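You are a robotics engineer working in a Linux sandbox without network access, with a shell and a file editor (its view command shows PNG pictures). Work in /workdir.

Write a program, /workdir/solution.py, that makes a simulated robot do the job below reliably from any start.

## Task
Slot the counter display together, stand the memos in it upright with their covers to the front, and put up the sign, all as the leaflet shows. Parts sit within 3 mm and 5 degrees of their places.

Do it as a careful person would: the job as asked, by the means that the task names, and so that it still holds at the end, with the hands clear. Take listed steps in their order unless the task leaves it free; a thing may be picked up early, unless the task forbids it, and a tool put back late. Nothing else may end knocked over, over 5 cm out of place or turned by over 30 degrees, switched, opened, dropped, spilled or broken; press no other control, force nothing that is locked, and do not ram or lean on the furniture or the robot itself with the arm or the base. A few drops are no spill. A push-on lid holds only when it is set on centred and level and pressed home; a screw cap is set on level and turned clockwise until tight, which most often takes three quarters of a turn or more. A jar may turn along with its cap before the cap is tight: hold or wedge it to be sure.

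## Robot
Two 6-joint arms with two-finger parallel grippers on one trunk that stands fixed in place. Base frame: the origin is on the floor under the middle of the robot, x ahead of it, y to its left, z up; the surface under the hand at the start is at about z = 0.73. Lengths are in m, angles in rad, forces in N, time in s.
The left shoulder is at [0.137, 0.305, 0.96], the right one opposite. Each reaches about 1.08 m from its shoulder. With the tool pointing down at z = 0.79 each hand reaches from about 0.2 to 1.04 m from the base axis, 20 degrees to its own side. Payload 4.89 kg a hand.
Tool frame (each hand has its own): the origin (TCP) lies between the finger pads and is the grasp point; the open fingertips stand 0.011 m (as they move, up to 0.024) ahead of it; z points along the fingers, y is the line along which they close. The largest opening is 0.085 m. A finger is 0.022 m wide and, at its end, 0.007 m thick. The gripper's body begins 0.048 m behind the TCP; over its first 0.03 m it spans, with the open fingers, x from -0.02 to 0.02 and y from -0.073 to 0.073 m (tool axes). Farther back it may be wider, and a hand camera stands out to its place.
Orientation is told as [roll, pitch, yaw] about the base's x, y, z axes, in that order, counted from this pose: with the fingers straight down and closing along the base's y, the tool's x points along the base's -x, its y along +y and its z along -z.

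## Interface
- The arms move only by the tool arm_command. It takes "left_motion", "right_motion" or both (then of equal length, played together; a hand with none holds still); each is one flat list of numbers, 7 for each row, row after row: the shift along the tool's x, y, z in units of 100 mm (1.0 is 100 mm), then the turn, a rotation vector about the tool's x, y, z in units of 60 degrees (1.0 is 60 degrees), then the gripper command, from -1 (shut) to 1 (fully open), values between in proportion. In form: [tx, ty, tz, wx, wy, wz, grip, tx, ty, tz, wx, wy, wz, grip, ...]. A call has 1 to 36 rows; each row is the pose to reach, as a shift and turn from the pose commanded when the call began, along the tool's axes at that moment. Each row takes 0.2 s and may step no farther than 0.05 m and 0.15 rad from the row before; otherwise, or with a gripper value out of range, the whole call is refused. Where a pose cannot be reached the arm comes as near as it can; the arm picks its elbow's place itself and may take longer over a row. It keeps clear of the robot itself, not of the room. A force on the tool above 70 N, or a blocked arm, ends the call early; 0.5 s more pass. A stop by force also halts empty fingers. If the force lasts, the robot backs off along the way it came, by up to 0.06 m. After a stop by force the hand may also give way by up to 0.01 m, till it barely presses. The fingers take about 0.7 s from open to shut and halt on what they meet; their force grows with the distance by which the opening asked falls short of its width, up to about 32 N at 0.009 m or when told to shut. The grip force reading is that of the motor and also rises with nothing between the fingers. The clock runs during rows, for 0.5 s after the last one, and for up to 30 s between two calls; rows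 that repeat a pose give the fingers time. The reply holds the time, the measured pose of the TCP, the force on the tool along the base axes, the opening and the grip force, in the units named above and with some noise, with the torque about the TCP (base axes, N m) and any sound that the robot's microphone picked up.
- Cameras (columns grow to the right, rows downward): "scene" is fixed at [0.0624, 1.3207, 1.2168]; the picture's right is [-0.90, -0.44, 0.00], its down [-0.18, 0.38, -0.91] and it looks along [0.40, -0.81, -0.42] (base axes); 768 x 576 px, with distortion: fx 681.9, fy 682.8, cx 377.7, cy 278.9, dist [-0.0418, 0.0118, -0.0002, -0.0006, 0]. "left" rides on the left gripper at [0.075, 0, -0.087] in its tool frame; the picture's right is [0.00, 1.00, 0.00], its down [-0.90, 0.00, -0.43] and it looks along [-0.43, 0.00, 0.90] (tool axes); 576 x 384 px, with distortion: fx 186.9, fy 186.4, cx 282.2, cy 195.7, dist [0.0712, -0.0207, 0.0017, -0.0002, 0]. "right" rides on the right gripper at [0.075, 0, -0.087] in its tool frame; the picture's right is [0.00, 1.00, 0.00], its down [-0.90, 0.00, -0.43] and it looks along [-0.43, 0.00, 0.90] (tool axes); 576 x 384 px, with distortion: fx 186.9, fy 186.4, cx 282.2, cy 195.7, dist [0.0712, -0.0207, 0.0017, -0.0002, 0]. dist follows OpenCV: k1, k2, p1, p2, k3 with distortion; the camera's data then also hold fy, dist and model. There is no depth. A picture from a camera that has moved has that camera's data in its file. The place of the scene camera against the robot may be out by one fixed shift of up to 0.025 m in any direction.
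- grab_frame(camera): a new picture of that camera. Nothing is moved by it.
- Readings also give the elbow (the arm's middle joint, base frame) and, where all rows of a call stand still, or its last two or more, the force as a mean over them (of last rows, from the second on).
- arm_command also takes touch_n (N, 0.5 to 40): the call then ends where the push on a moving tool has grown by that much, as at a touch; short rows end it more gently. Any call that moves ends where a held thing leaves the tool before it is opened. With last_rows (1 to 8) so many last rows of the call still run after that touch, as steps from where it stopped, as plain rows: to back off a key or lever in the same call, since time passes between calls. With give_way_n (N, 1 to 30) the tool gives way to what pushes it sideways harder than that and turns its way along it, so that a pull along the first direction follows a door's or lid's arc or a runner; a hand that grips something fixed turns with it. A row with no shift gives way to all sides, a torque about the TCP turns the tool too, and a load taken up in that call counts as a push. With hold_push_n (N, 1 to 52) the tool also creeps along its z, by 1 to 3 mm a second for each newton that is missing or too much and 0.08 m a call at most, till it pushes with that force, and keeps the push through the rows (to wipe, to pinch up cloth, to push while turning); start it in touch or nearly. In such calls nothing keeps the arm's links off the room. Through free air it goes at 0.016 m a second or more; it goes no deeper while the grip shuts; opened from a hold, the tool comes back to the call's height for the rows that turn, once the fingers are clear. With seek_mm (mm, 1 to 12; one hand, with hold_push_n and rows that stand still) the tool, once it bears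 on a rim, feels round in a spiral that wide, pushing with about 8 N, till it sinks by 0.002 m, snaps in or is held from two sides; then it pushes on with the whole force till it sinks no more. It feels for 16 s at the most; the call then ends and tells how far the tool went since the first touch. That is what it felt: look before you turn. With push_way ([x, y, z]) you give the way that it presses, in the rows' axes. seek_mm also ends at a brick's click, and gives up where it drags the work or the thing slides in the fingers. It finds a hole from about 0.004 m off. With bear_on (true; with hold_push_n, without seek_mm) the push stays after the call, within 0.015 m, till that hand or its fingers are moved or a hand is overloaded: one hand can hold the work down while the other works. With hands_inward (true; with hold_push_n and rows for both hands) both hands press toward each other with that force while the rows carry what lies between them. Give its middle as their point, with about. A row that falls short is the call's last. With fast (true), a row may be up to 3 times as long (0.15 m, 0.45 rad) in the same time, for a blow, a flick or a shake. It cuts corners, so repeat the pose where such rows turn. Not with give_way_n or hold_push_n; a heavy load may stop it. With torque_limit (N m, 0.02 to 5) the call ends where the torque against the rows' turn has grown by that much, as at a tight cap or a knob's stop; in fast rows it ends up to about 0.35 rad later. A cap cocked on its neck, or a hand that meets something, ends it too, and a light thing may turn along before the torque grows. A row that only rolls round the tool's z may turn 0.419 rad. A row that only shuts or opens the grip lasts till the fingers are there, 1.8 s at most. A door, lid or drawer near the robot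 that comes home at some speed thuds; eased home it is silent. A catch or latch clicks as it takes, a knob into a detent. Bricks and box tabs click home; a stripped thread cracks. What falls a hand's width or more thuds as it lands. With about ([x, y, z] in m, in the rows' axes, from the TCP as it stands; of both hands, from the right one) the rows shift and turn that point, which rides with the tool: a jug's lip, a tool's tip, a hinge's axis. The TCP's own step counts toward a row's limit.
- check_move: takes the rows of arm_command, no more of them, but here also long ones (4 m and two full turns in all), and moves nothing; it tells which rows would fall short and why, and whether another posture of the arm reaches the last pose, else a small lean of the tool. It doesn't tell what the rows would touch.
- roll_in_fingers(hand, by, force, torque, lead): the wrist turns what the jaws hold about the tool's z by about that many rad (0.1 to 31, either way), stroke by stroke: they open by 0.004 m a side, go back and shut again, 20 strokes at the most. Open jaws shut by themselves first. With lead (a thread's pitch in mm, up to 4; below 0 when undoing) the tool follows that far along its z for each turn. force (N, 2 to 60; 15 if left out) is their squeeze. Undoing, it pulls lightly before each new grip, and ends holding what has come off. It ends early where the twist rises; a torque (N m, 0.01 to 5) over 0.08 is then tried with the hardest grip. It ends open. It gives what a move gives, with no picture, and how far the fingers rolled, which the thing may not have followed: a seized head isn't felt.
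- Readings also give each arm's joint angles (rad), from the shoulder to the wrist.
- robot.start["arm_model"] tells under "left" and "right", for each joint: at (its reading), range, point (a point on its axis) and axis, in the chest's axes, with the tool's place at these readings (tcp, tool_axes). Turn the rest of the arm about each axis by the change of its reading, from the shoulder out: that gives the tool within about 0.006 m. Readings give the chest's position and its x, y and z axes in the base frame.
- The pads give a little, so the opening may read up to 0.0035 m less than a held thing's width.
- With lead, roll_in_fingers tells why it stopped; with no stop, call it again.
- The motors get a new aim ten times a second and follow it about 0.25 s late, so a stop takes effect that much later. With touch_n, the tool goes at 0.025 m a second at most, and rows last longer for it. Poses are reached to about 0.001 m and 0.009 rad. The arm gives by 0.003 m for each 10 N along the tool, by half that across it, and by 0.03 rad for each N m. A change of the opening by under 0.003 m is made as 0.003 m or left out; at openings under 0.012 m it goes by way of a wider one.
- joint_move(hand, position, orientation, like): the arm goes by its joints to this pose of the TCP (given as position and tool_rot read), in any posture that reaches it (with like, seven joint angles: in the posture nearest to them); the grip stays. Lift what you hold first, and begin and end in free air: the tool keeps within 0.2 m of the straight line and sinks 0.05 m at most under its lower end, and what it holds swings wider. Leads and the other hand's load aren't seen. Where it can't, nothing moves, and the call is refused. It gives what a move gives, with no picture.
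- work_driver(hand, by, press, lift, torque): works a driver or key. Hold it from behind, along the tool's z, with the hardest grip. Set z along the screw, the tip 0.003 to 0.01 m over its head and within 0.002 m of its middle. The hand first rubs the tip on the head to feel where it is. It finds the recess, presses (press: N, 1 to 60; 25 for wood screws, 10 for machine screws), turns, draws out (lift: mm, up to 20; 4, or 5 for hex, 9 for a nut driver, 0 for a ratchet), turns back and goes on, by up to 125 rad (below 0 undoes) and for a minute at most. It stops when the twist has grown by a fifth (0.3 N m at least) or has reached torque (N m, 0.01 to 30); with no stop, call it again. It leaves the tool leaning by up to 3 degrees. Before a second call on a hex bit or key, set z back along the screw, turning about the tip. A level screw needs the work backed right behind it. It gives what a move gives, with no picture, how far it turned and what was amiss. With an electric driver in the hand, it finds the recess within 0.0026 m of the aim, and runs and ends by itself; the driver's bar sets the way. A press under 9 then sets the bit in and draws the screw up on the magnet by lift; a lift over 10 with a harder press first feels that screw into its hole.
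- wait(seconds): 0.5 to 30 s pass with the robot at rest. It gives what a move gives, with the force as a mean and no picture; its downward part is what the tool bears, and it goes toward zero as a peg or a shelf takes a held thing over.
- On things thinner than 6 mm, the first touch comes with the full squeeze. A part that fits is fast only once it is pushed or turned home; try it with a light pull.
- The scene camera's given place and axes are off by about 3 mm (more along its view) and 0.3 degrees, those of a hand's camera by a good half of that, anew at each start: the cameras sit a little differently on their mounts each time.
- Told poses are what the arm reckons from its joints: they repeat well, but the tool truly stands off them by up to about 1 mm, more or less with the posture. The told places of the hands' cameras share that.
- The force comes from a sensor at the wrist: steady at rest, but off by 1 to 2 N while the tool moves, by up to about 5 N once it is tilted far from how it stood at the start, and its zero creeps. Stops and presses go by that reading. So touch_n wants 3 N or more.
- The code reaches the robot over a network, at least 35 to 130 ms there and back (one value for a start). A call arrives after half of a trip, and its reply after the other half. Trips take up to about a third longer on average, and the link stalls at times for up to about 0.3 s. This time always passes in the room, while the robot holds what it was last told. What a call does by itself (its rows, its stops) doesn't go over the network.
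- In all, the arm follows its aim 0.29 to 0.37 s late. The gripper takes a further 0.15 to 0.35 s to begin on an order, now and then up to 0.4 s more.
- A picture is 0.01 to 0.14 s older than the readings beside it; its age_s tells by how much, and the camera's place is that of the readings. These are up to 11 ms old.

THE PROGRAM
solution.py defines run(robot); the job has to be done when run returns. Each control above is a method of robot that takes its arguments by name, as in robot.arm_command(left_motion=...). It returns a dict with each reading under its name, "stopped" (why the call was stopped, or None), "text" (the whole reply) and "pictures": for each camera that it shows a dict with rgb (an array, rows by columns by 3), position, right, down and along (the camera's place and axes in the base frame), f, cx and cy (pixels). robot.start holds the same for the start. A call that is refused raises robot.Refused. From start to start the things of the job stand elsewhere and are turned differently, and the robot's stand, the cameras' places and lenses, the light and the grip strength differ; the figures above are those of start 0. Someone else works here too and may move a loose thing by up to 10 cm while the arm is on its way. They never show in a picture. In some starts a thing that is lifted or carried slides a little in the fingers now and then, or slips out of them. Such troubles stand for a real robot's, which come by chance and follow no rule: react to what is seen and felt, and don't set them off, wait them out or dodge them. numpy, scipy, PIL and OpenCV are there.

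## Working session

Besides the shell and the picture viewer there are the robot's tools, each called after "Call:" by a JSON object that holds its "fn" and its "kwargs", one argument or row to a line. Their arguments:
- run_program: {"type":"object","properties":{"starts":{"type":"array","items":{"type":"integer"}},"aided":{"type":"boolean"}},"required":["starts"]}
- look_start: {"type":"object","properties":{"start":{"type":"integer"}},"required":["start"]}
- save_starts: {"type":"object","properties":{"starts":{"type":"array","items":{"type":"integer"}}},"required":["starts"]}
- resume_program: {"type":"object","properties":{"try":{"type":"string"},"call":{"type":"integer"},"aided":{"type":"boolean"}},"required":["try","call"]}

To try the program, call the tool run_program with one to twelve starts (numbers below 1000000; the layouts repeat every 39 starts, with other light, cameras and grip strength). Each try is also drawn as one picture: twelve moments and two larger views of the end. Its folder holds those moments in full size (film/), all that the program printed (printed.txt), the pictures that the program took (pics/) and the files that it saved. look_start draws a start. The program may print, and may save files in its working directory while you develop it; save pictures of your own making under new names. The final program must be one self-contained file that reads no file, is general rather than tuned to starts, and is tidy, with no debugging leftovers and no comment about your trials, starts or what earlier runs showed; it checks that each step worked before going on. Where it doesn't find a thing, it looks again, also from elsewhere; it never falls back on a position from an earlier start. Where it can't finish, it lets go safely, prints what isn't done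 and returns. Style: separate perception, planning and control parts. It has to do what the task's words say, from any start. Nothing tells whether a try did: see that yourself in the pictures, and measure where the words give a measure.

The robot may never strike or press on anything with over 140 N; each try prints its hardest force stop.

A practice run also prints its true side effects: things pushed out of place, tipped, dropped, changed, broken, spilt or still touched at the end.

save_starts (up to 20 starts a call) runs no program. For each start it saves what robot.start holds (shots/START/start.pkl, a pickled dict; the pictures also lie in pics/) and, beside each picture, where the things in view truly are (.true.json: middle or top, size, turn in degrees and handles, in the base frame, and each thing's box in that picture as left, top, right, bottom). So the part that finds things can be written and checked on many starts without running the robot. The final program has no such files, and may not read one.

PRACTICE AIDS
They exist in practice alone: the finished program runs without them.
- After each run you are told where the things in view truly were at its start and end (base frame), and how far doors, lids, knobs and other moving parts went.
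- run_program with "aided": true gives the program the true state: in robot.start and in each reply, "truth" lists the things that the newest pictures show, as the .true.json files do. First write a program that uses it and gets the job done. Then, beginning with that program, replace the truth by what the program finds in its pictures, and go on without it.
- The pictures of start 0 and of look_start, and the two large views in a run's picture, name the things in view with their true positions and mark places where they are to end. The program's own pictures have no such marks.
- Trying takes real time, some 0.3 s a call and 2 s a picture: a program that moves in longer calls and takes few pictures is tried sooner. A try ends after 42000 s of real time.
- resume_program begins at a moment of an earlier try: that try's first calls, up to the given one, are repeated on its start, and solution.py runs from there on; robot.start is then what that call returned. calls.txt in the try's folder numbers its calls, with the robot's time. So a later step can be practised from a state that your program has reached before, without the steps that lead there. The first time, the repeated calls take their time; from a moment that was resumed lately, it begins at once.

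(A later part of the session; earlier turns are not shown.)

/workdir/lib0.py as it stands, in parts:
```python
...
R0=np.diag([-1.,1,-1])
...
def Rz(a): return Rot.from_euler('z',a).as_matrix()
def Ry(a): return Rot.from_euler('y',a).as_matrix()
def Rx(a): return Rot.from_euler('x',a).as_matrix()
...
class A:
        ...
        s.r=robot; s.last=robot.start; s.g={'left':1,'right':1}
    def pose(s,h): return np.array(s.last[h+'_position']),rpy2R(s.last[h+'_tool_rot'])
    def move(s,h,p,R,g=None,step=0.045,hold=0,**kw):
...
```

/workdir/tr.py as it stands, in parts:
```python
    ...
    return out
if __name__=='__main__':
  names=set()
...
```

```bash
cd /workdir; ls runs/003_start10 runs/003_start10/pics; cat runs/003_start10/calls.txt | cut -c1-200; cat > sheet.py <<'E'
import cv2,sys,numpy as np
def sheet(files,out,cols=2,scale=1.6,crop=None):
    ims=[]
    for f in files:
        im=cv2.imread(f)
        if crop: im=im[crop[1]:crop[3],crop[0]:crop[2]]
        im=cv2.resize(im,None,fx=scale,fy=scale,interpolation=cv2.INTER_CUBIC if scale>=1 else cv2.INTER_AREA)
        cv2.putText(im,f.split('/')[-1],(5,18),0,0.55,(0,0,255),1); ims.append(im)
    h=max(i.shape[0] for i in ims); w=max(i.shape[1] for i in ims)
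    ims=[cv2.copyMakeBorder(i,0,h-i.shape[0],0,w-i.shape[1],0) for i in ims]
    while len(ims)%cols: ims.append(np.zeros_like(ims[0]))
    cv2.imwrite(out,np.vstack([np.hstack(ims[r:r+cols]) for r in range(0,len(ims),cols)]),[1,92])
if __name__=='__main__':
    a=sys.argv
    sheet(a[5:],a[1],int(a[2]),float(a[3]),None if a[4]=='-' else [int(x) for x in a[4].split(',')])
E
python3 sheet.py v/a.jpg 2 1.6 - $(ls runs/003_start10/pics/*left.png | tail -7 | head -6)
```

```text
runs/003_start10:
calls.txt
film
film.png
pics
printed.txt
solution.py

runs/003_start10/pics:
000_left.json
000_left.png
000_right.json
000_right.png
000_scene.json
000_scene.png
002_left.json
002_left.png
004_left.json
004_left.png
007_left.json
007_left.png
009_left.json
009_left.png
011_left.json
011_left.png
014_left.json
014_left.png
016_left.json
016_left.png
017_scene.json
017_scene.png
1 1.5 s arm_command
2 1.6 s grab_frame
3 3.1 s arm_command
4 3.1 s grab_frame
5 6.2 s arm_command
6 6.3 s grab_frame
7 7.8 s arm_command
8 7.9 s grab_frame
9 10.6 s arm_command
10 10.7 s grab_frame
11 13.4 s arm_command
12 13.5 s grab_frame
13 16.9 s arm_command
14 17.0 s grab_frame
15 17.1 s grab_frame
```

View /workdir/v/a.jpg

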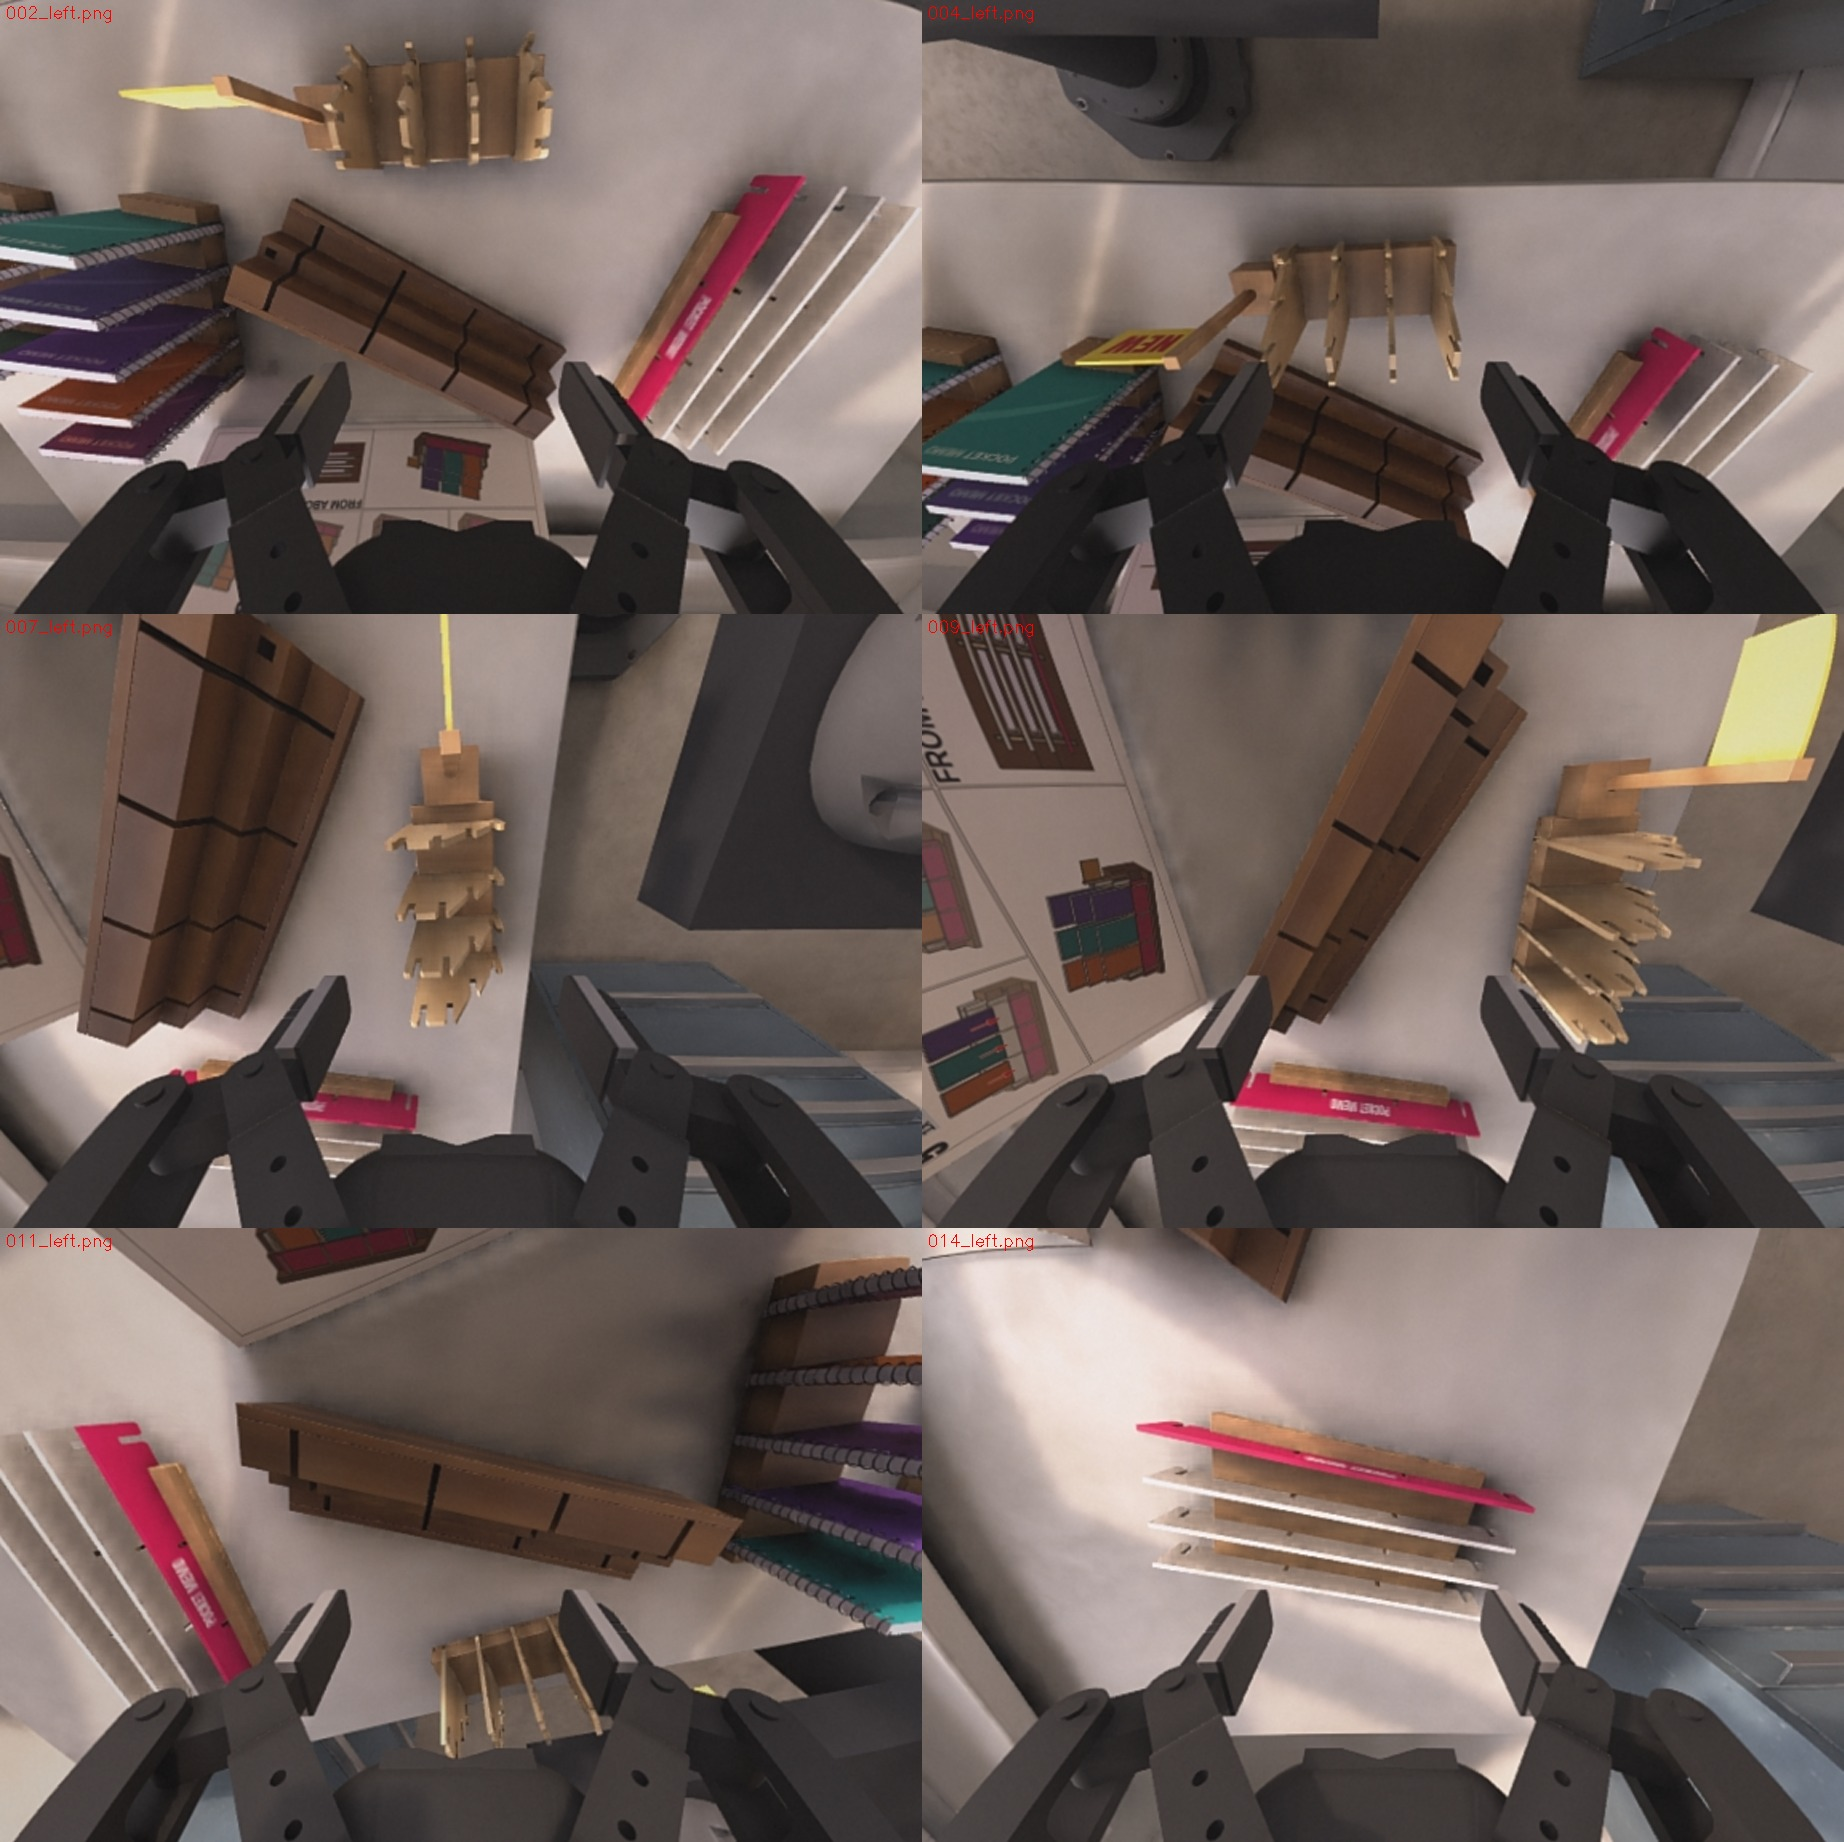

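```bash
cd /workdir; cat > cam.py <<'E'
import numpy as np, json, cv2
class Cam:
    def __init__(s,d,rgb=None):
        s.p=np.array(d['position'],float); M=np.array([d['right'],d['down'],d['along']],float)
        u,_,v=np.linalg.svd(M); s.M=u@v
        s.f=np.array([d['f'],d.get('fy',d['f'])]); s.c=np.array([d['cx'],d['cy']]); s.k=np.array(d.get('dist',[0]*5),float); s.rgb=rgb
        s.K=np.array([[s.f[0],0,s.c[0]],[0,s.f[1],s.c[1]],[0,0,1]])
    def proj(s,P):
        q=(np.asarray(P,float)-s.p)@s.M.T; x=q[...,0]/q[...,2]; y=q[...,1]/q[...,2]
        k1,k2,p1,p2,k3=s.k; r=x*x+y*y; a=1+r*(k1+r*(k2+r*k3))
        return np.stack([x*a+2*p1*x*y+p2*(r+2*x*x),y*a+p1*(r+2*y*y)+2*p2*x*y],-1)*s.f+s.c
    def ray(s,uv):
        uv=np.asarray(uv,float); n=cv2.undistortPointsIter(uv.reshape(-1,1,2),s.K,s.k,None,None,(3,40,1e-9)).reshape(uv.shape)
        d=np.concatenate([n,np.ones(n.shape[:-1]+(1,))],-1)@s.M
        return d/np.linalg.norm(d,axis=-1,keepdims=True)
    def onz(s,uv,z):
        d=s.ray(uv); return s.p+d*((z-s.p[2])/d[...,2])[...,None]
def load(f):
    f=f.replace('.png','')
    return Cam(json.load(open(f+'.json')),cv2.imread(f+'.png')[...,::-1].copy())
def tri(obs):
    A=np.zeros((3,3)); b=np.zeros(3)
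    for c,uv in obs:
        d=c.ray(uv); P=np.eye(3)-np.outer(d,d); A+=P; b+=P@c.p
    return np.linalg.solve(A,b)
def ortho(c,o,ex,ey,w,h,res):
    X,Y=np.meshgrid(np.arange(0,w,res),np.arange(0,h,res))
    uv=c.proj(np.array(o)+X[...,None]*np.array(ex)+Y[...,None]*np.array(ey)).astype(np.float32)
    return cv2.remap(c.rgb,uv[...,0],uv[...,1],cv2.INTER_CUBIC)
E
python3 -c "
from cam import *
c=load('shots/0/pics/000_scene')
bl=c.onz([80+445/4,80+1000/4],0.73); br=c.onz([80+1085/4,80+640/4],0.73); print(bl,br,np.linalg.norm(bl-br))
ex=(br-bl)/np.linalg.norm(br-bl)
for b,uv in ((bl,[80+65/4,80+240/4]),(br,[80+815/4,80+65/4])):
    d=c.ray(uv); t=((b-c.p)@ex)/(d@ex); print(c.p+t*d, np.linalg.norm(c.p+t*d-b))
c=load('runs/003_start10/pics/011_left'); print(c.onz([243/1.6,(1343-1228)/1.6],0.73))
c=load('runs/003_start10/pics/009_left'); print(c.onz([(1205-922)/1.6,(1000-614)/1.6],0.73),c.onz([(1065-922)/1.6,(620-614)/1.6],0.73))
"
python3 - <<'E'
import cv2,numpy as np
ims=[]
for i,(x,y) in ((3,(460,150)),(11,(420,130)),(26,(360,110))):
    im=cv2.imread(f'/workdir/shots/{i}/pics/000_scene.png')[y:y+310,x:x+305]
    ims.append(cv2.resize(im,None,fx=2.2,fy=2.2,interpolation=cv2.INTER_CUBIC))
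cv2.imwrite('/workdir/v/a.jpg',np.hstack(ims))
E
```

```text
[0.6945675  0.65577022 0.73      ] [0.65330812 0.23530949 0.73      ] 0.4224802476261854
[0.84073805 0.64142665 0.99340153] 0.3015823797648138
[0.80133377 0.22078389 0.99108749] 0.3004817204521006
[0.679983   0.65225274 0.73      ]
[0.68475922 0.65833035 0.73      ] [0.69564761 0.35211441 0.73      ]
```

View /workdir/runs/003_start10/film.png

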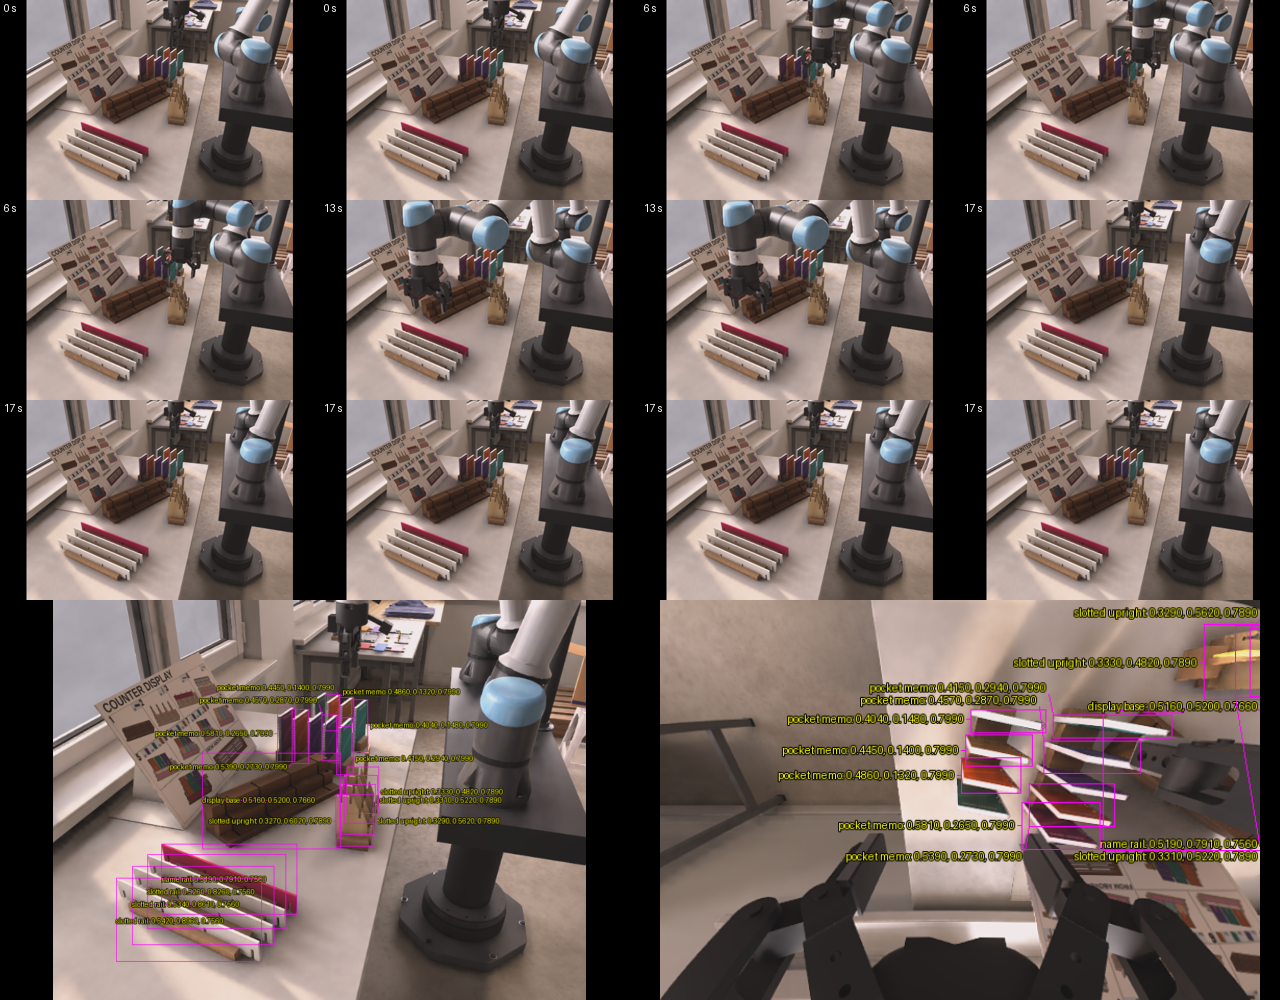

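```bash
cd /workdir; cat lib0.py > solution.py; cat >> solution.py <<'E'
def run(robot):
    a=A(robot)
    h='left'
    def G(w): return w/0.085*2-1
    def go(p,R,g=None,**k): return a.move(h,p,R,g,**k)
    go([0.5,0.55,1.0],R0,-1)
    o=np.array([0.683,0.655,0.73]); eu=np.array([0.036,-0.999,0]); ev=np.array([0.5,0.018,0.866]); n=np.cross(eu,ev)
    print(n)
    Rl=Ry(-np.radians(42))@Rz(np.pi/2)@R0
    for u,v in ((0.1,0.2),(0.22,0.2),(0.34,0.2),(0.34,0.12),(0.32,0.065),(0.2,0.12),(0.08,0.12),(0.07,0.065)):
        go(o+eu*(u-0.07)+ev*v+n*0.03,Rl); robot.grab_frame(camera=h)
    go([0.55,0.55,1.0],Rl); go([0.5,0.55,1.0],R0)
    # base close
    c=np.array([0.516,0.52,0]); yaw=np.radians(-121); ex=np.array([np.cos(yaw),np.sin(yaw),0]); ey=np.array([-ex[1],ex[0],0])
    Rb=Rz(yaw+np.pi/2)@R0
    for s in (0.135,0.044,-0.044,-0.135):
        go(c+ex*s+ey*0.075+[0,0,0.90 if s>0.1 else 0.84],Rb); robot.grab_frame(camera=h)
    go(c+ex*-0.135+ey*0.04+[0,0,0.84],Rb); robot.grab_frame(camera=h)
    Rb=Rz(yaw+np.pi)@R0
    for s in (-0.2,-0.12,0.0):
        go(c+ex*s+[0,0,0.84],Rb); robot.grab_frame(camera=h)
    go([0.4,0.6,0.95],Rz(np.radians(3))@R0,G(0.03))
    # upright
    Ru=Rz(np.radians(3))@R0
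    go([0.342,0.603,0.88],Ru); robot.grab_frame(camera=h)
    go([0.342,0.603,0.82],Ru); robot.grab_frame(camera=h)
    r=go([0.342,0.603,0.82],Ru,-1,hold=3); print(r['text']); robot.grab_frame(camera=h)
    r=go([0.342,0.603,0.86],Ru,step=0.01); print(r['text'])
    go([0.342,0.603,1.0],Ru); go([0.5,0.3,1.1],R0); robot.grab_frame(camera=h)
    # show to the right camera
    Rr=Rx(np.radians(90))@Rz(np.pi/2)@R0
    Rr=Rx(np.radians(90))@R0
    a.move('right',[0.53,0.15,1.07],Rr,1)
    for p in ([0.55,0.25,1.05],[0.56,0.275,1.04]):
        a.move('right',p,Rr); print(a.last['text']); robot.grab_frame(camera='right')
    robot.grab_frame(camera='scene')
E
```

```text
(no output)
```

Call:
{"fn": "run_program", "kwargs": {
  "starts": [10]
}}

```text
start 10: the program ran to its end; ended at 53 s after 52 calls; force stops 0; side effects: w show upright0 is still touched; picture: runs/004_start10/film.png
truly, at the start (base frame, m): display base middle [0.516, 0.52, 0.766], turned -121.0 degrees; slotted upright middle [0.327, 0.602, 0.789], turned -87.0 degrees; slotted upright middle [0.329, 0.562, 0.789], turned -87.0 degrees; slotted upright middle [0.331, 0.522, 0.789], turned -87.0 degrees; slotted upright middle [0.333, 0.482, 0.789], turned -87.0 degrees; name rail middle [0.519, 0.791, 0.756], turned -12.0 degrees; slotted rail middle [0.526, 0.826, 0.756], turned -12.0 degrees; slotted rail middle [0.534, 0.861, 0.756], turned -12.0 degrees; slotted rail middle [0.542, 0.896, 0.756], turned -12.0 degrees; pocket memo middle [0.539, 0.273, 0.799], turned -100.0 degrees; pocket memo middle [0.404, 0.148, 0.799], turned -101.0 degrees; pocket memo middle [0.457, 0.287, 0.799], turned -100.0 degrees; pocket memo middle [0.486, 0.132, 0.799], turned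 -101.0 degrees; pocket memo middle [0.415, 0.294, 0.799], turned -100.0 degrees; pocket memo middle [0.581, 0.265, 0.799], turned -100.0 degrees; pocket memo middle [0.445, 0.14, 0.799], turned -101.0 degrees
truly, at the end (base frame, m): display base middle [0.516, 0.52, 0.766], turned -121.0 degrees; slotted upright middle [0.483, 0.3, 1.071], turned -90.0 degrees; slotted upright middle [0.329, 0.565, 0.789], turned -87.0 degrees; slotted upright middle [0.331, 0.523, 0.789], turned -87.0 degrees; slotted upright middle [0.333, 0.483, 0.789], turned -87.0 degrees; name rail middle [0.519, 0.791, 0.756], turned -12.0 degrees; slotted rail middle [0.526, 0.826, 0.756], turned -12.0 degrees; slotted rail middle [0.534, 0.861, 0.756], turned -12.0 degrees; slotted rail middle [0.542, 0.896, 0.756], turned -12.0 degrees; pocket memo middle [0.539, 0.273, 0.799], turned -100.0 degrees; pocket memo middle [0.404, 0.148, 0.799], turned -101.0 degrees; pocket memo middle [0.457, 0.287, 0.799], turned -100.0 degrees; pocket memo middle [0.486, 0.132, 0.799], turned -101.0 degrees; pocket memo middle [0.415, 0.294, 0.799], turned -100.0 degrees; pocket memo middle [0.581, 0.265, 0.799], turned -100.0 degrees; pocket memo middle [0.445, 0.14, 0.799], turned -101.0 degrees
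: [0.171, -0.321, 1.358]
left joints allow a turn about the tool's z of: [2.094, -3.84]
chest position: [0.0001, 0.0002, 0.96]
chest axes: [[1.0, 0.0, 0.0], [0.0, 1.0, 0.0], [0.0, 0.0, 1.0]]
clock: 43.8
left_position: [0.3417, 0.6032, 0.8599]
left_tool_rot: [-0.004, 0.0, 0.054]
left_force: [-0.4, 0.2, -1.2]
left_torque: [-0.02, -0.05, -0.02]
left_grip_width: 0.004
left_finger_force: 28.6
left_joint angles: [-0.988, -0.162, 0.0, 2.519, 2.353, 1.569, -0.934]
left_elbow: [0.028, 0.3591, 1.3789]
right_position: [0.4673, 0.0806, 1.0301]
right_tool_rot: [0.0, 0.0, 0.0]
right_force: [-0.5, 0.1, -0.3]
right_torque: [-0.02, -0.09, 0.01]
right_grip_width: 0.0851
right_finger_force: 0.1
right_joint angles: [0.679, 0.358, 0.0, 1.435, 1.792, 1.571, 0.679]
right_elbow: [0.172, -0.321, 1.3578]
left joints allow a turn about the tool's z of: [2.094, -3.84]
chest position: [0.0001, 0.0002, 0.96]
chest axes: [[1.0, 0.0, 0.0], [0.0, 1.0, 0.0], [0.0, 0.0, 1.0]]
clock: 52.1
left_position: [0.4988, 0.2994, 1.1004]
left_tool_rot: [0.002, -0.002, 0.0]
left_force: [0.0, 0.3, -1.5]
left_torque: [-0.06, -0.03, -0.01]
left_grip_width: 0.004
left_finger_force: 28.8
left_joint angles: [-0.03, -0.131, 0.0, 1.801, 1.672, 1.573, -0.03]
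left_elbow: [0.0049, 0.411, 1.381]
right_position: [0.5503, 0.2508, 1.0497]
right_tool_rot: [1.571, -0.005, 0.005]
right_force: [0.3, 1.8, 2.4]
right_torque: [-0.31, 0.01, 0.05]
right_grip_width: 0.0851
right_finger_force: 0.1
right_joint angles: [0.51, 0.944, 0.0, 1.349, 3.864, 0.504, 1.566]
right_elbow: [0.357, -0.2459, 1.2091]
right joints allow a turn about the tool's z of: [1.396, -4.538]
chest position: [0.0001, 0.0002, 0.96]
chest axes: [[1.0, 0.0001, 0.0], [-0.0001, 1.0, 0.0], [0.0, 0.0, 1.0]]
clock: 53.0
left_position: [0.4989, 0.2994, 1.1003]
left_tool_rot: [0.002, -0.002, 0.0]
left_force: [0.3, 0.1, -0.4]
left_torque: [-0.01, 0.03, -0.01]
left_grip_width: 0.004
left_finger_force: 28.4
left_joint angles: [-0.03, -0.129, 0.0, 1.801, 1.672, 1.573, -0.03]
left_elbow: [0.0049, 0.411, 1.381]
right_position: [0.5601, 0.2755, 1.0401]
right_tool_rot: [1.575, 0.003, 0.0]
right_force: [0.4, 2.2, 2.8]
right_torque: [-0.35, 0.01, 0.06]
right_grip_width: 0.0851
right_finger_force: 0.1
right_joint angles: [0.536, 1.005, 0.0, 1.253, 3.834, 0.538, 1.58]
right_elbow: [0.365, -0.2308, 1.1881]
right joints allow a turn about the tool's z of: [1.396, -4.538]
chest position: [0.0001, 0.0003, 0.96]
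chest axes: [[1.0, 0.0, 0.0], [0.0, 1.0, -0.0001], [0.0, 0.0001, 1.0]]
```

```bash
cd /workdir; ls runs/004_start10/pics/*.png | xargs -n1 basename | tr '\n' ' '; python3 - <<'E'
from cam import *
import glob
fs=sorted(glob.glob('runs/004_start10/pics/*left.png'))[1:9]
o=np.array([0.683,0.655,0.73]); eu=np.array([0.036,-0.999,0]); ev=np.array([0.5,0.018,0.866])
res=0.00025
acc=0; W=0
X,Y=np.meshgrid(np.arange(-0.01,0.43,res),np.arange(0.31,-0.01,-res)); P=o+X[...,None]*eu+Y[...,None]*ev
best=np.full(X.shape,-1.); out=np.zeros(X.shape+(3,),np.uint8)
for f in fs:
    c=load(f); uv=c.proj(P).astype(np.float32); im=cv2.remap(c.rgb,uv[...,0],uv[...,1],cv2.INTER_CUBIC)
    q=(P-c.p)@c.M.T
    w=np.hypot(*np.gradient(uv[...,0]))*np.hypot(*np.gradient(uv[...,1]))*((uv[...,0]>5)&(uv[...,0]<570)&(uv[...,1]>5)&(uv[...,1]<205)&(q[...,2]>0.02)&(abs(q[...,0]/q[...,2])<1.4)&(abs(q[...,1]/q[...,2])<1.1))
    m=w>best; out[m]=im[m]; best[m]=w[m]
cv2.imwrite('v/a.jpg',np.clip(out[...,::-1]*1.4,0,255))
E
```

```text
000_left.png 000_right.png 000_scene.png 003_left.png 006_left.png 008_left.png 010_left.png 013_left.png 015_left.png 017_left.png 019_left.png 025_left.png 027_left.png 029_left.png 032_left.png 034_left.png 036_left.png 039_left.png 041_left.png 044_left.png 047_left.png 049_left.png 054_left.png 057_right.png 060_right.png 061_scene.png <stdin>:12: RuntimeWarning: overflow encountered in multiply
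<stdin>:12: RuntimeWarning: invalid value encountered in multiply
[ WARN:0@2.951] global loadsave.cpp:1063 imwrite_ Unsupported depth image for selected encoder is fallbacked to CV_8U.
```

View /workdir/v/a.jpg

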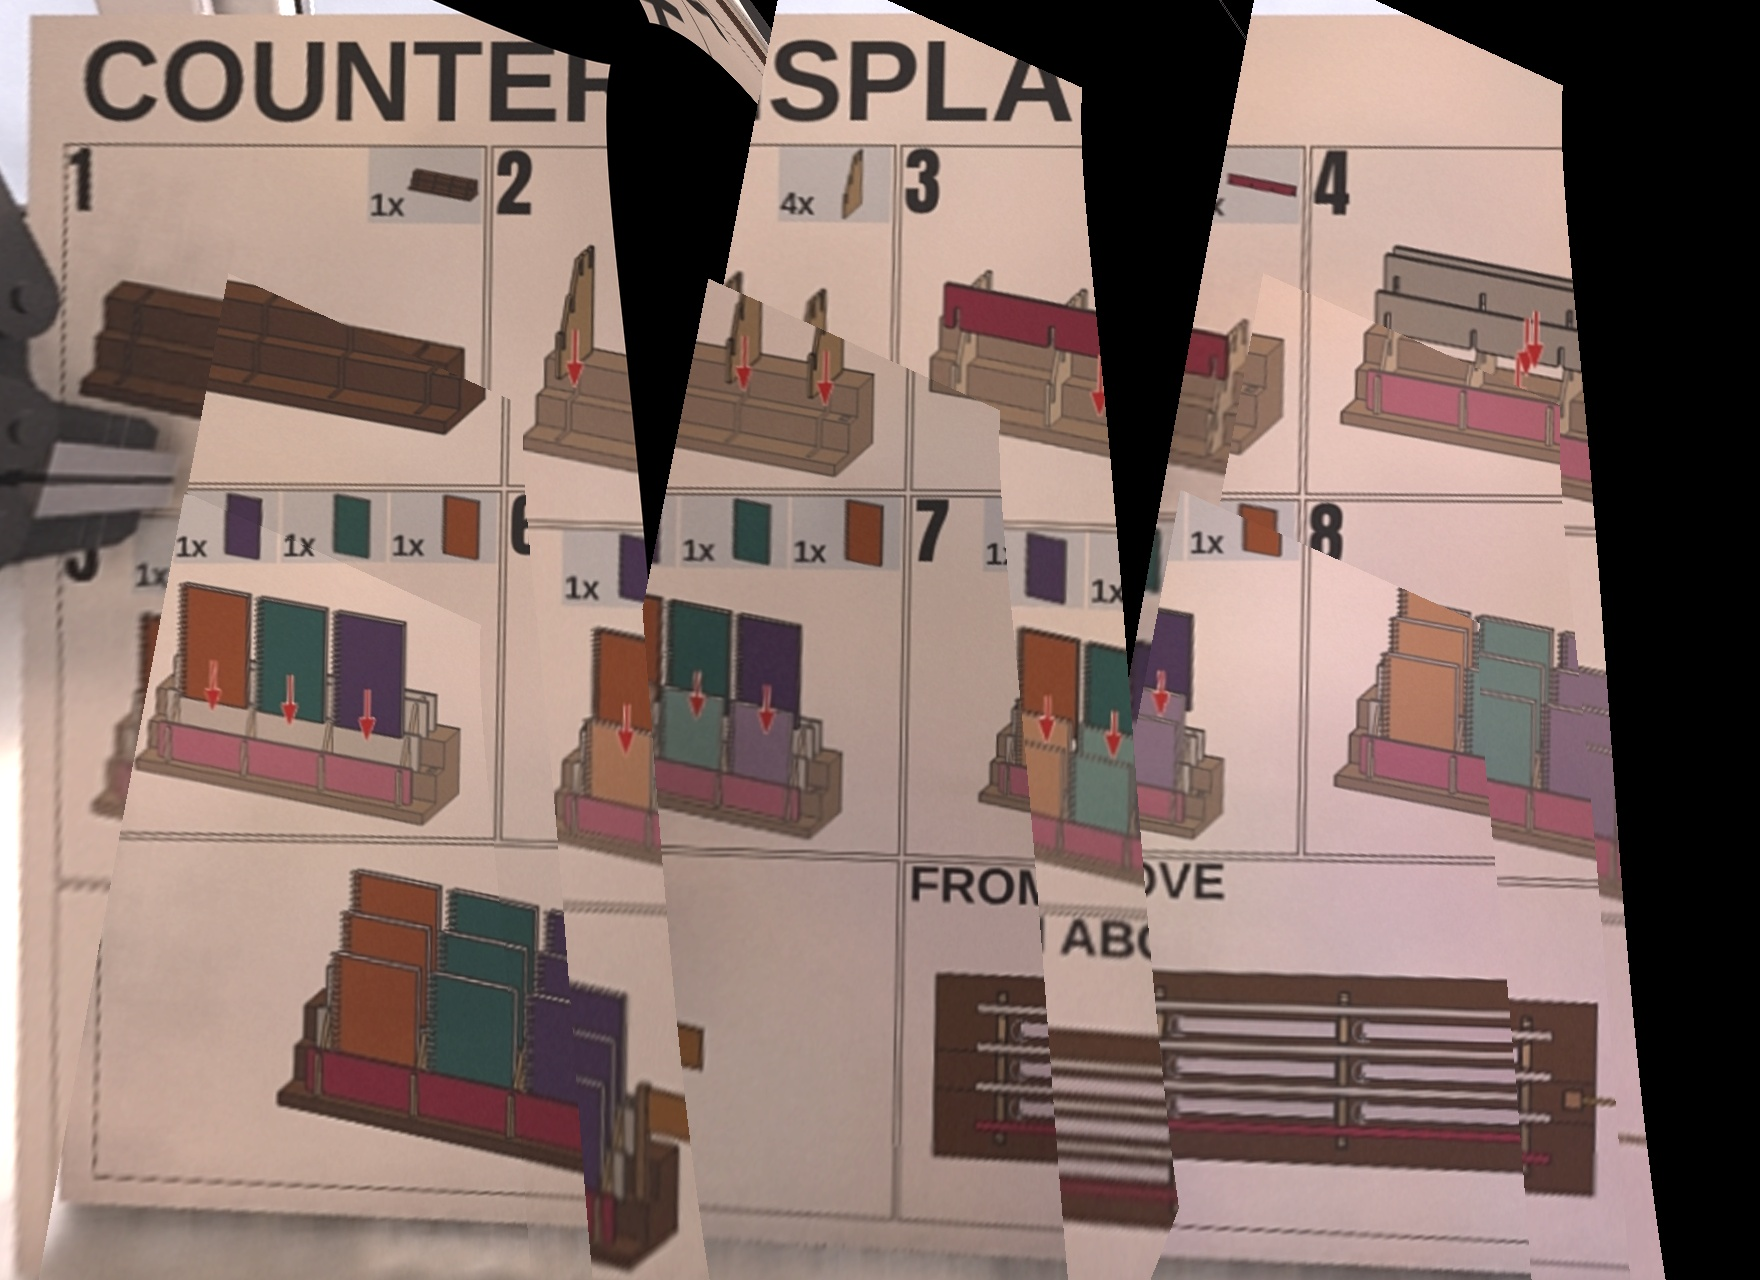

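```bash
cd /workdir; P=runs/004_start10/pics; python3 sheet.py v/a.jpg 3 1.1 - $P/0{13,25,27,32,34,36,39,47,54}_left.png; python3 sheet.py v/b.jpg 1 2.6 - $P/060_right.png
```

```text
(no output)
```

View /workdir/v/a.jpg

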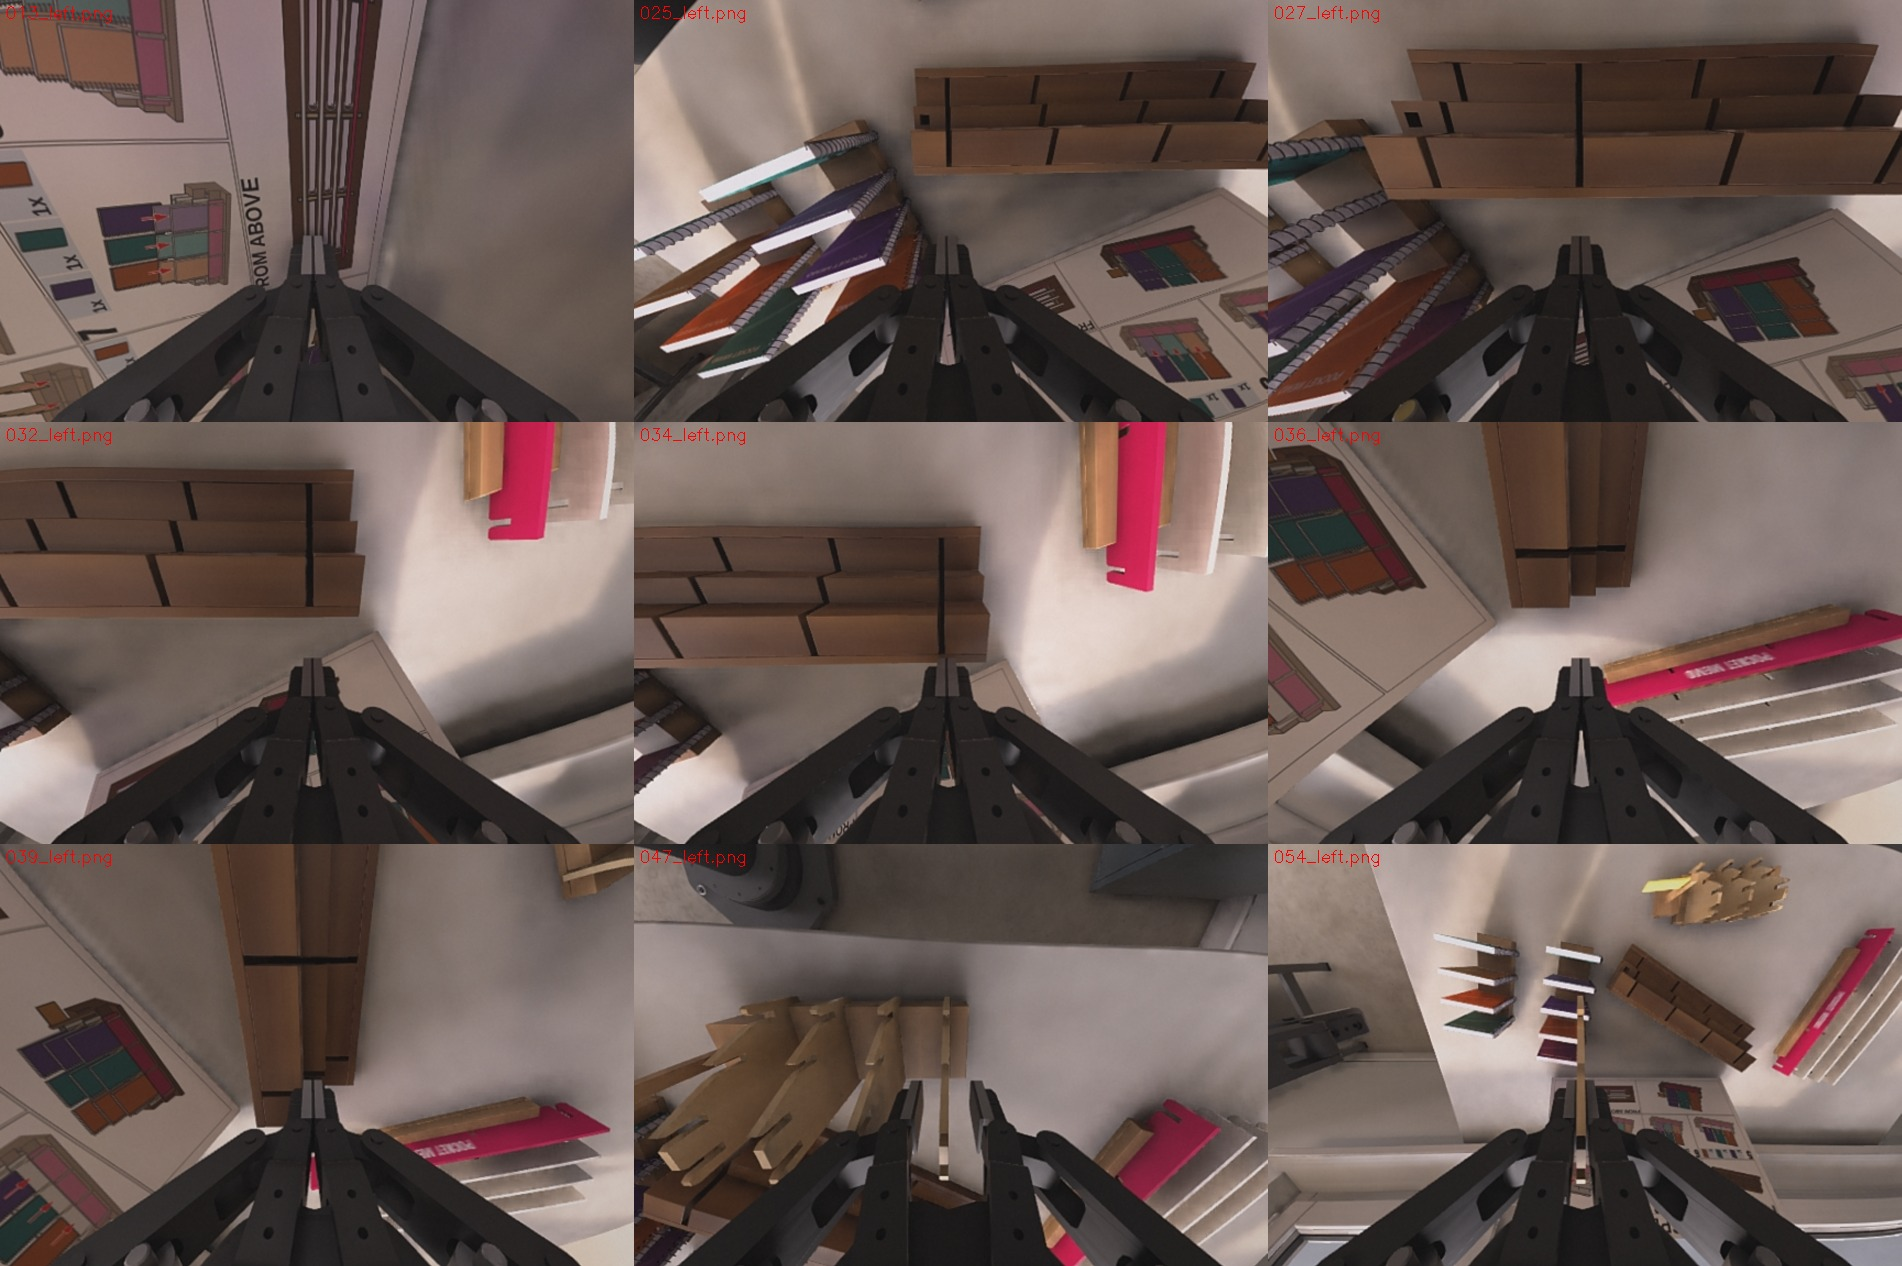

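View /workdir/v/b.jpg

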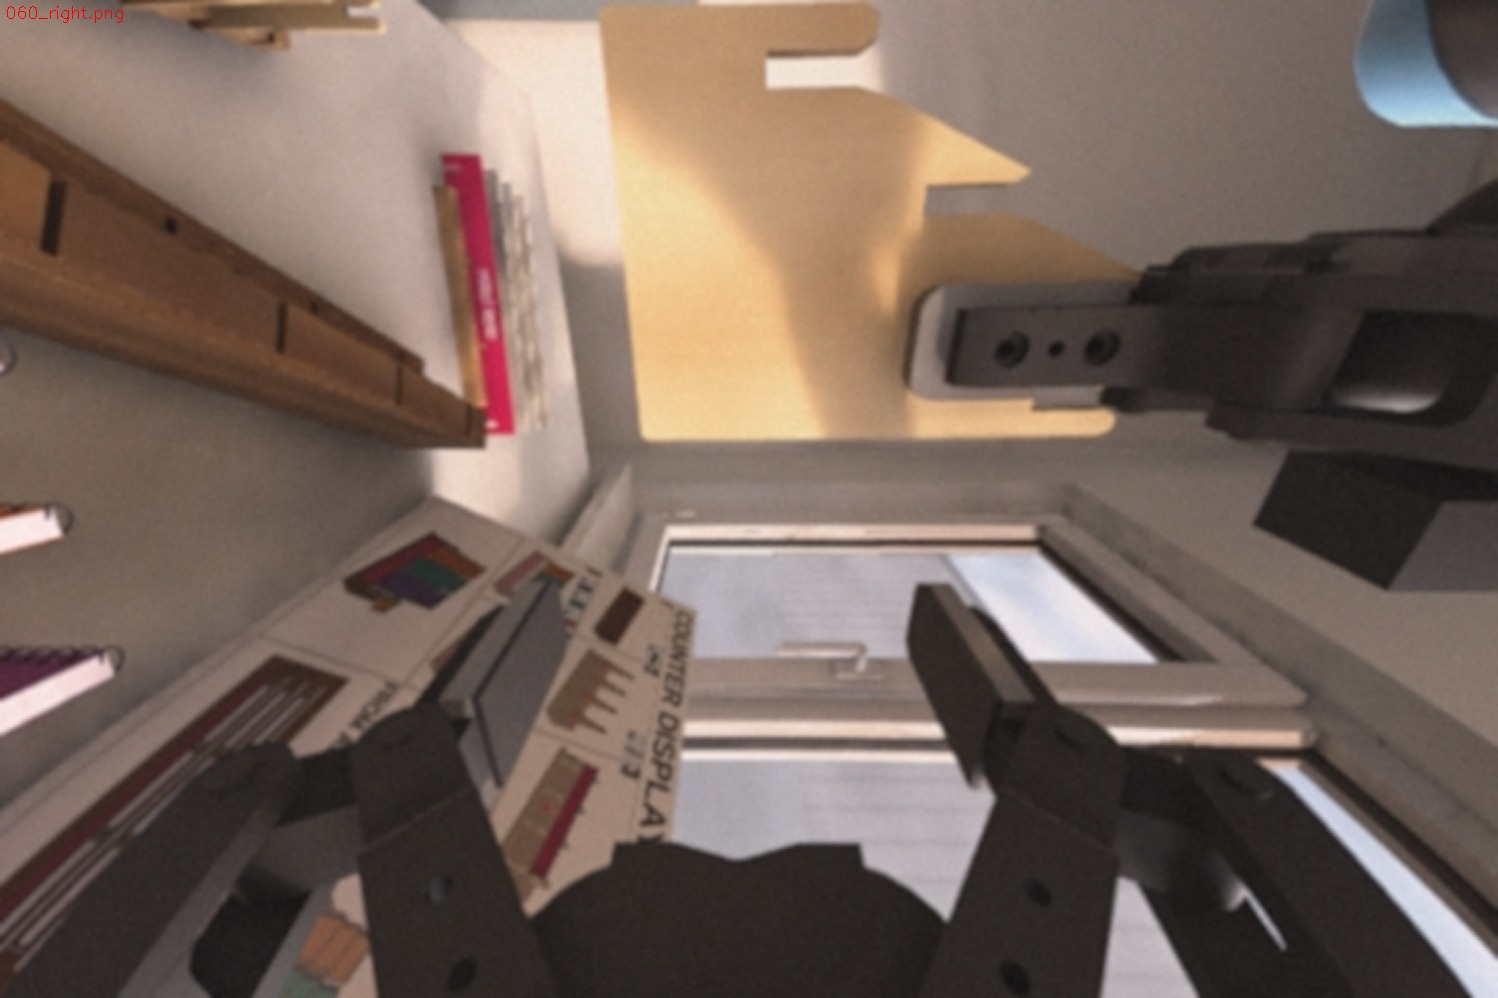

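```bash
cd /workdir; cat shots/10/pics/000_scene.json; echo; python3 - <<'E'
from cam import *
c=load('runs/003_start10/pics/007_left'); d=load('runs/003_start10/pics/009_left'); e=load('runs/003_start10/pics/002_left'); f=load('runs/003_start10/pics/004_left')
top=tri([(c,[450/1.6,(741-614)/1.6]),(d,[(1808-922)/1.6,(768-614)/1.6]),(e,[222/1.6,86/1.6]),(f,[(1171-922)/1.6,362/1.6])]); print(top)
bot=tri([(d,[(1612-922)/1.6,(783-614)/1.6]),(e,[322/1.6,117/1.6]),(f,[(1252-922)/1.6,294/1.6])]); print(bot)
tip=tri([(e,[120/1.6,93/1.6]),(f,[(1077-922)/1.6,364/1.6])]); print(tip)
E
cat lib0.py > solution.py; cat >> solution.py <<'E'
def run(robot):
    a=A(robot)
    h='left'
    def G(w): return w/0.085*2-1
    def go(p,R,g=None,**k): return a.move(h,p,R,g,**k)
    sc=robot.start['pictures']['scene']; C=np.array(sc['position']); al=np.array(sc['along'])
    yawc=np.arctan2(al[1],al[0])+np.pi/2
    def show(p,R,w,dist,up,tilt=0.3):
        p=np.array(p)
        go(p+[0,0,0.15],R,G(w)); go(p+[0,0,0.05],R);  robot.grab_frame(camera=h)
        go(p,R); go(p,R,-1,hold=3); print(a.last['left_grip_width']); robot.grab_frame(camera=h)
        go(p+[0,0,0.04],R,step=0.01); print(a.last['left_force']); go([p[0],p[1],1.05],R); robot.grab_frame(camera=h)
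        Rs=Rz(yawc)@Rx(tilt)@R0
        go([0.35,0.8,1.1],Rs)
        go(C+al*dist+[0,0,up],Rs); print(a.last['left_position'],C+al*dist+[0,0,up],robot.wait(seconds=1)['left_force']); robot.grab_frame(camera='scene')
        go([0.35,0.8,1.1],Rs)
        go([p[0],p[1],1.05],R); go(p+[0,0,0.05],R)
        go(p,R,step=0.005,touch_n=6); print(a.last['left_position'],p)
        go(a.pose(h)[0],R,G(w),hold=2); go([p[0],p[1],1.0],R)
    show([0.3225,0.6018,0.785],Rz(np.radians(3))@R0,0.016,0.19,0.0,0.5) if 0 else None
    show([0.347,0.6030,0.835],Rz(np.radians(3))@R0,0.022,0.19,0.045,0.5)
    show([0.519,0.791,0.777],Rz(np.radians(-12))@R0,0.022,0.30,0.0,0.5)
    show([0.415,0.294,0.858],Rz(np.radians(-100))@R0,0.026,0.22,0.06,0.5)
    show([0.3348,0.4435,0.87],Rz(np.radians(3))@R0,0.026,0.24,0.06,0.5) if 0 else None
E
```

```text
{"position": [0.2139, 1.33, 1.2947], "right": [-0.9624, -0.2716, 0.0], "down": [-0.1393, 0.4937, -0.8584], "along": [0.2331, -0.8261, -0.513], "f": 661.6, "cx": 377.7, "cy": 278.9, "fy": 662.4, "dist": [-0.0418, 0.0118, -0.0002, -0.0006, 0], "model": "radial", "age_s": 0.045}
[0.33570868 0.44116102 0.86192002]
[0.33637008 0.44793115 0.76077955]
[0.33996373 0.3881369  0.85625876]
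```

```bash
cd /workdir; sed -i '/if 0 else None/d' solution.py; cat >> solution.py <<'E'
    show([0.3357,0.4415,0.860],Rz(np.radians(93))@R0,0.026,0.22,0.06,0.5)
E
```

```text
(no output)
```

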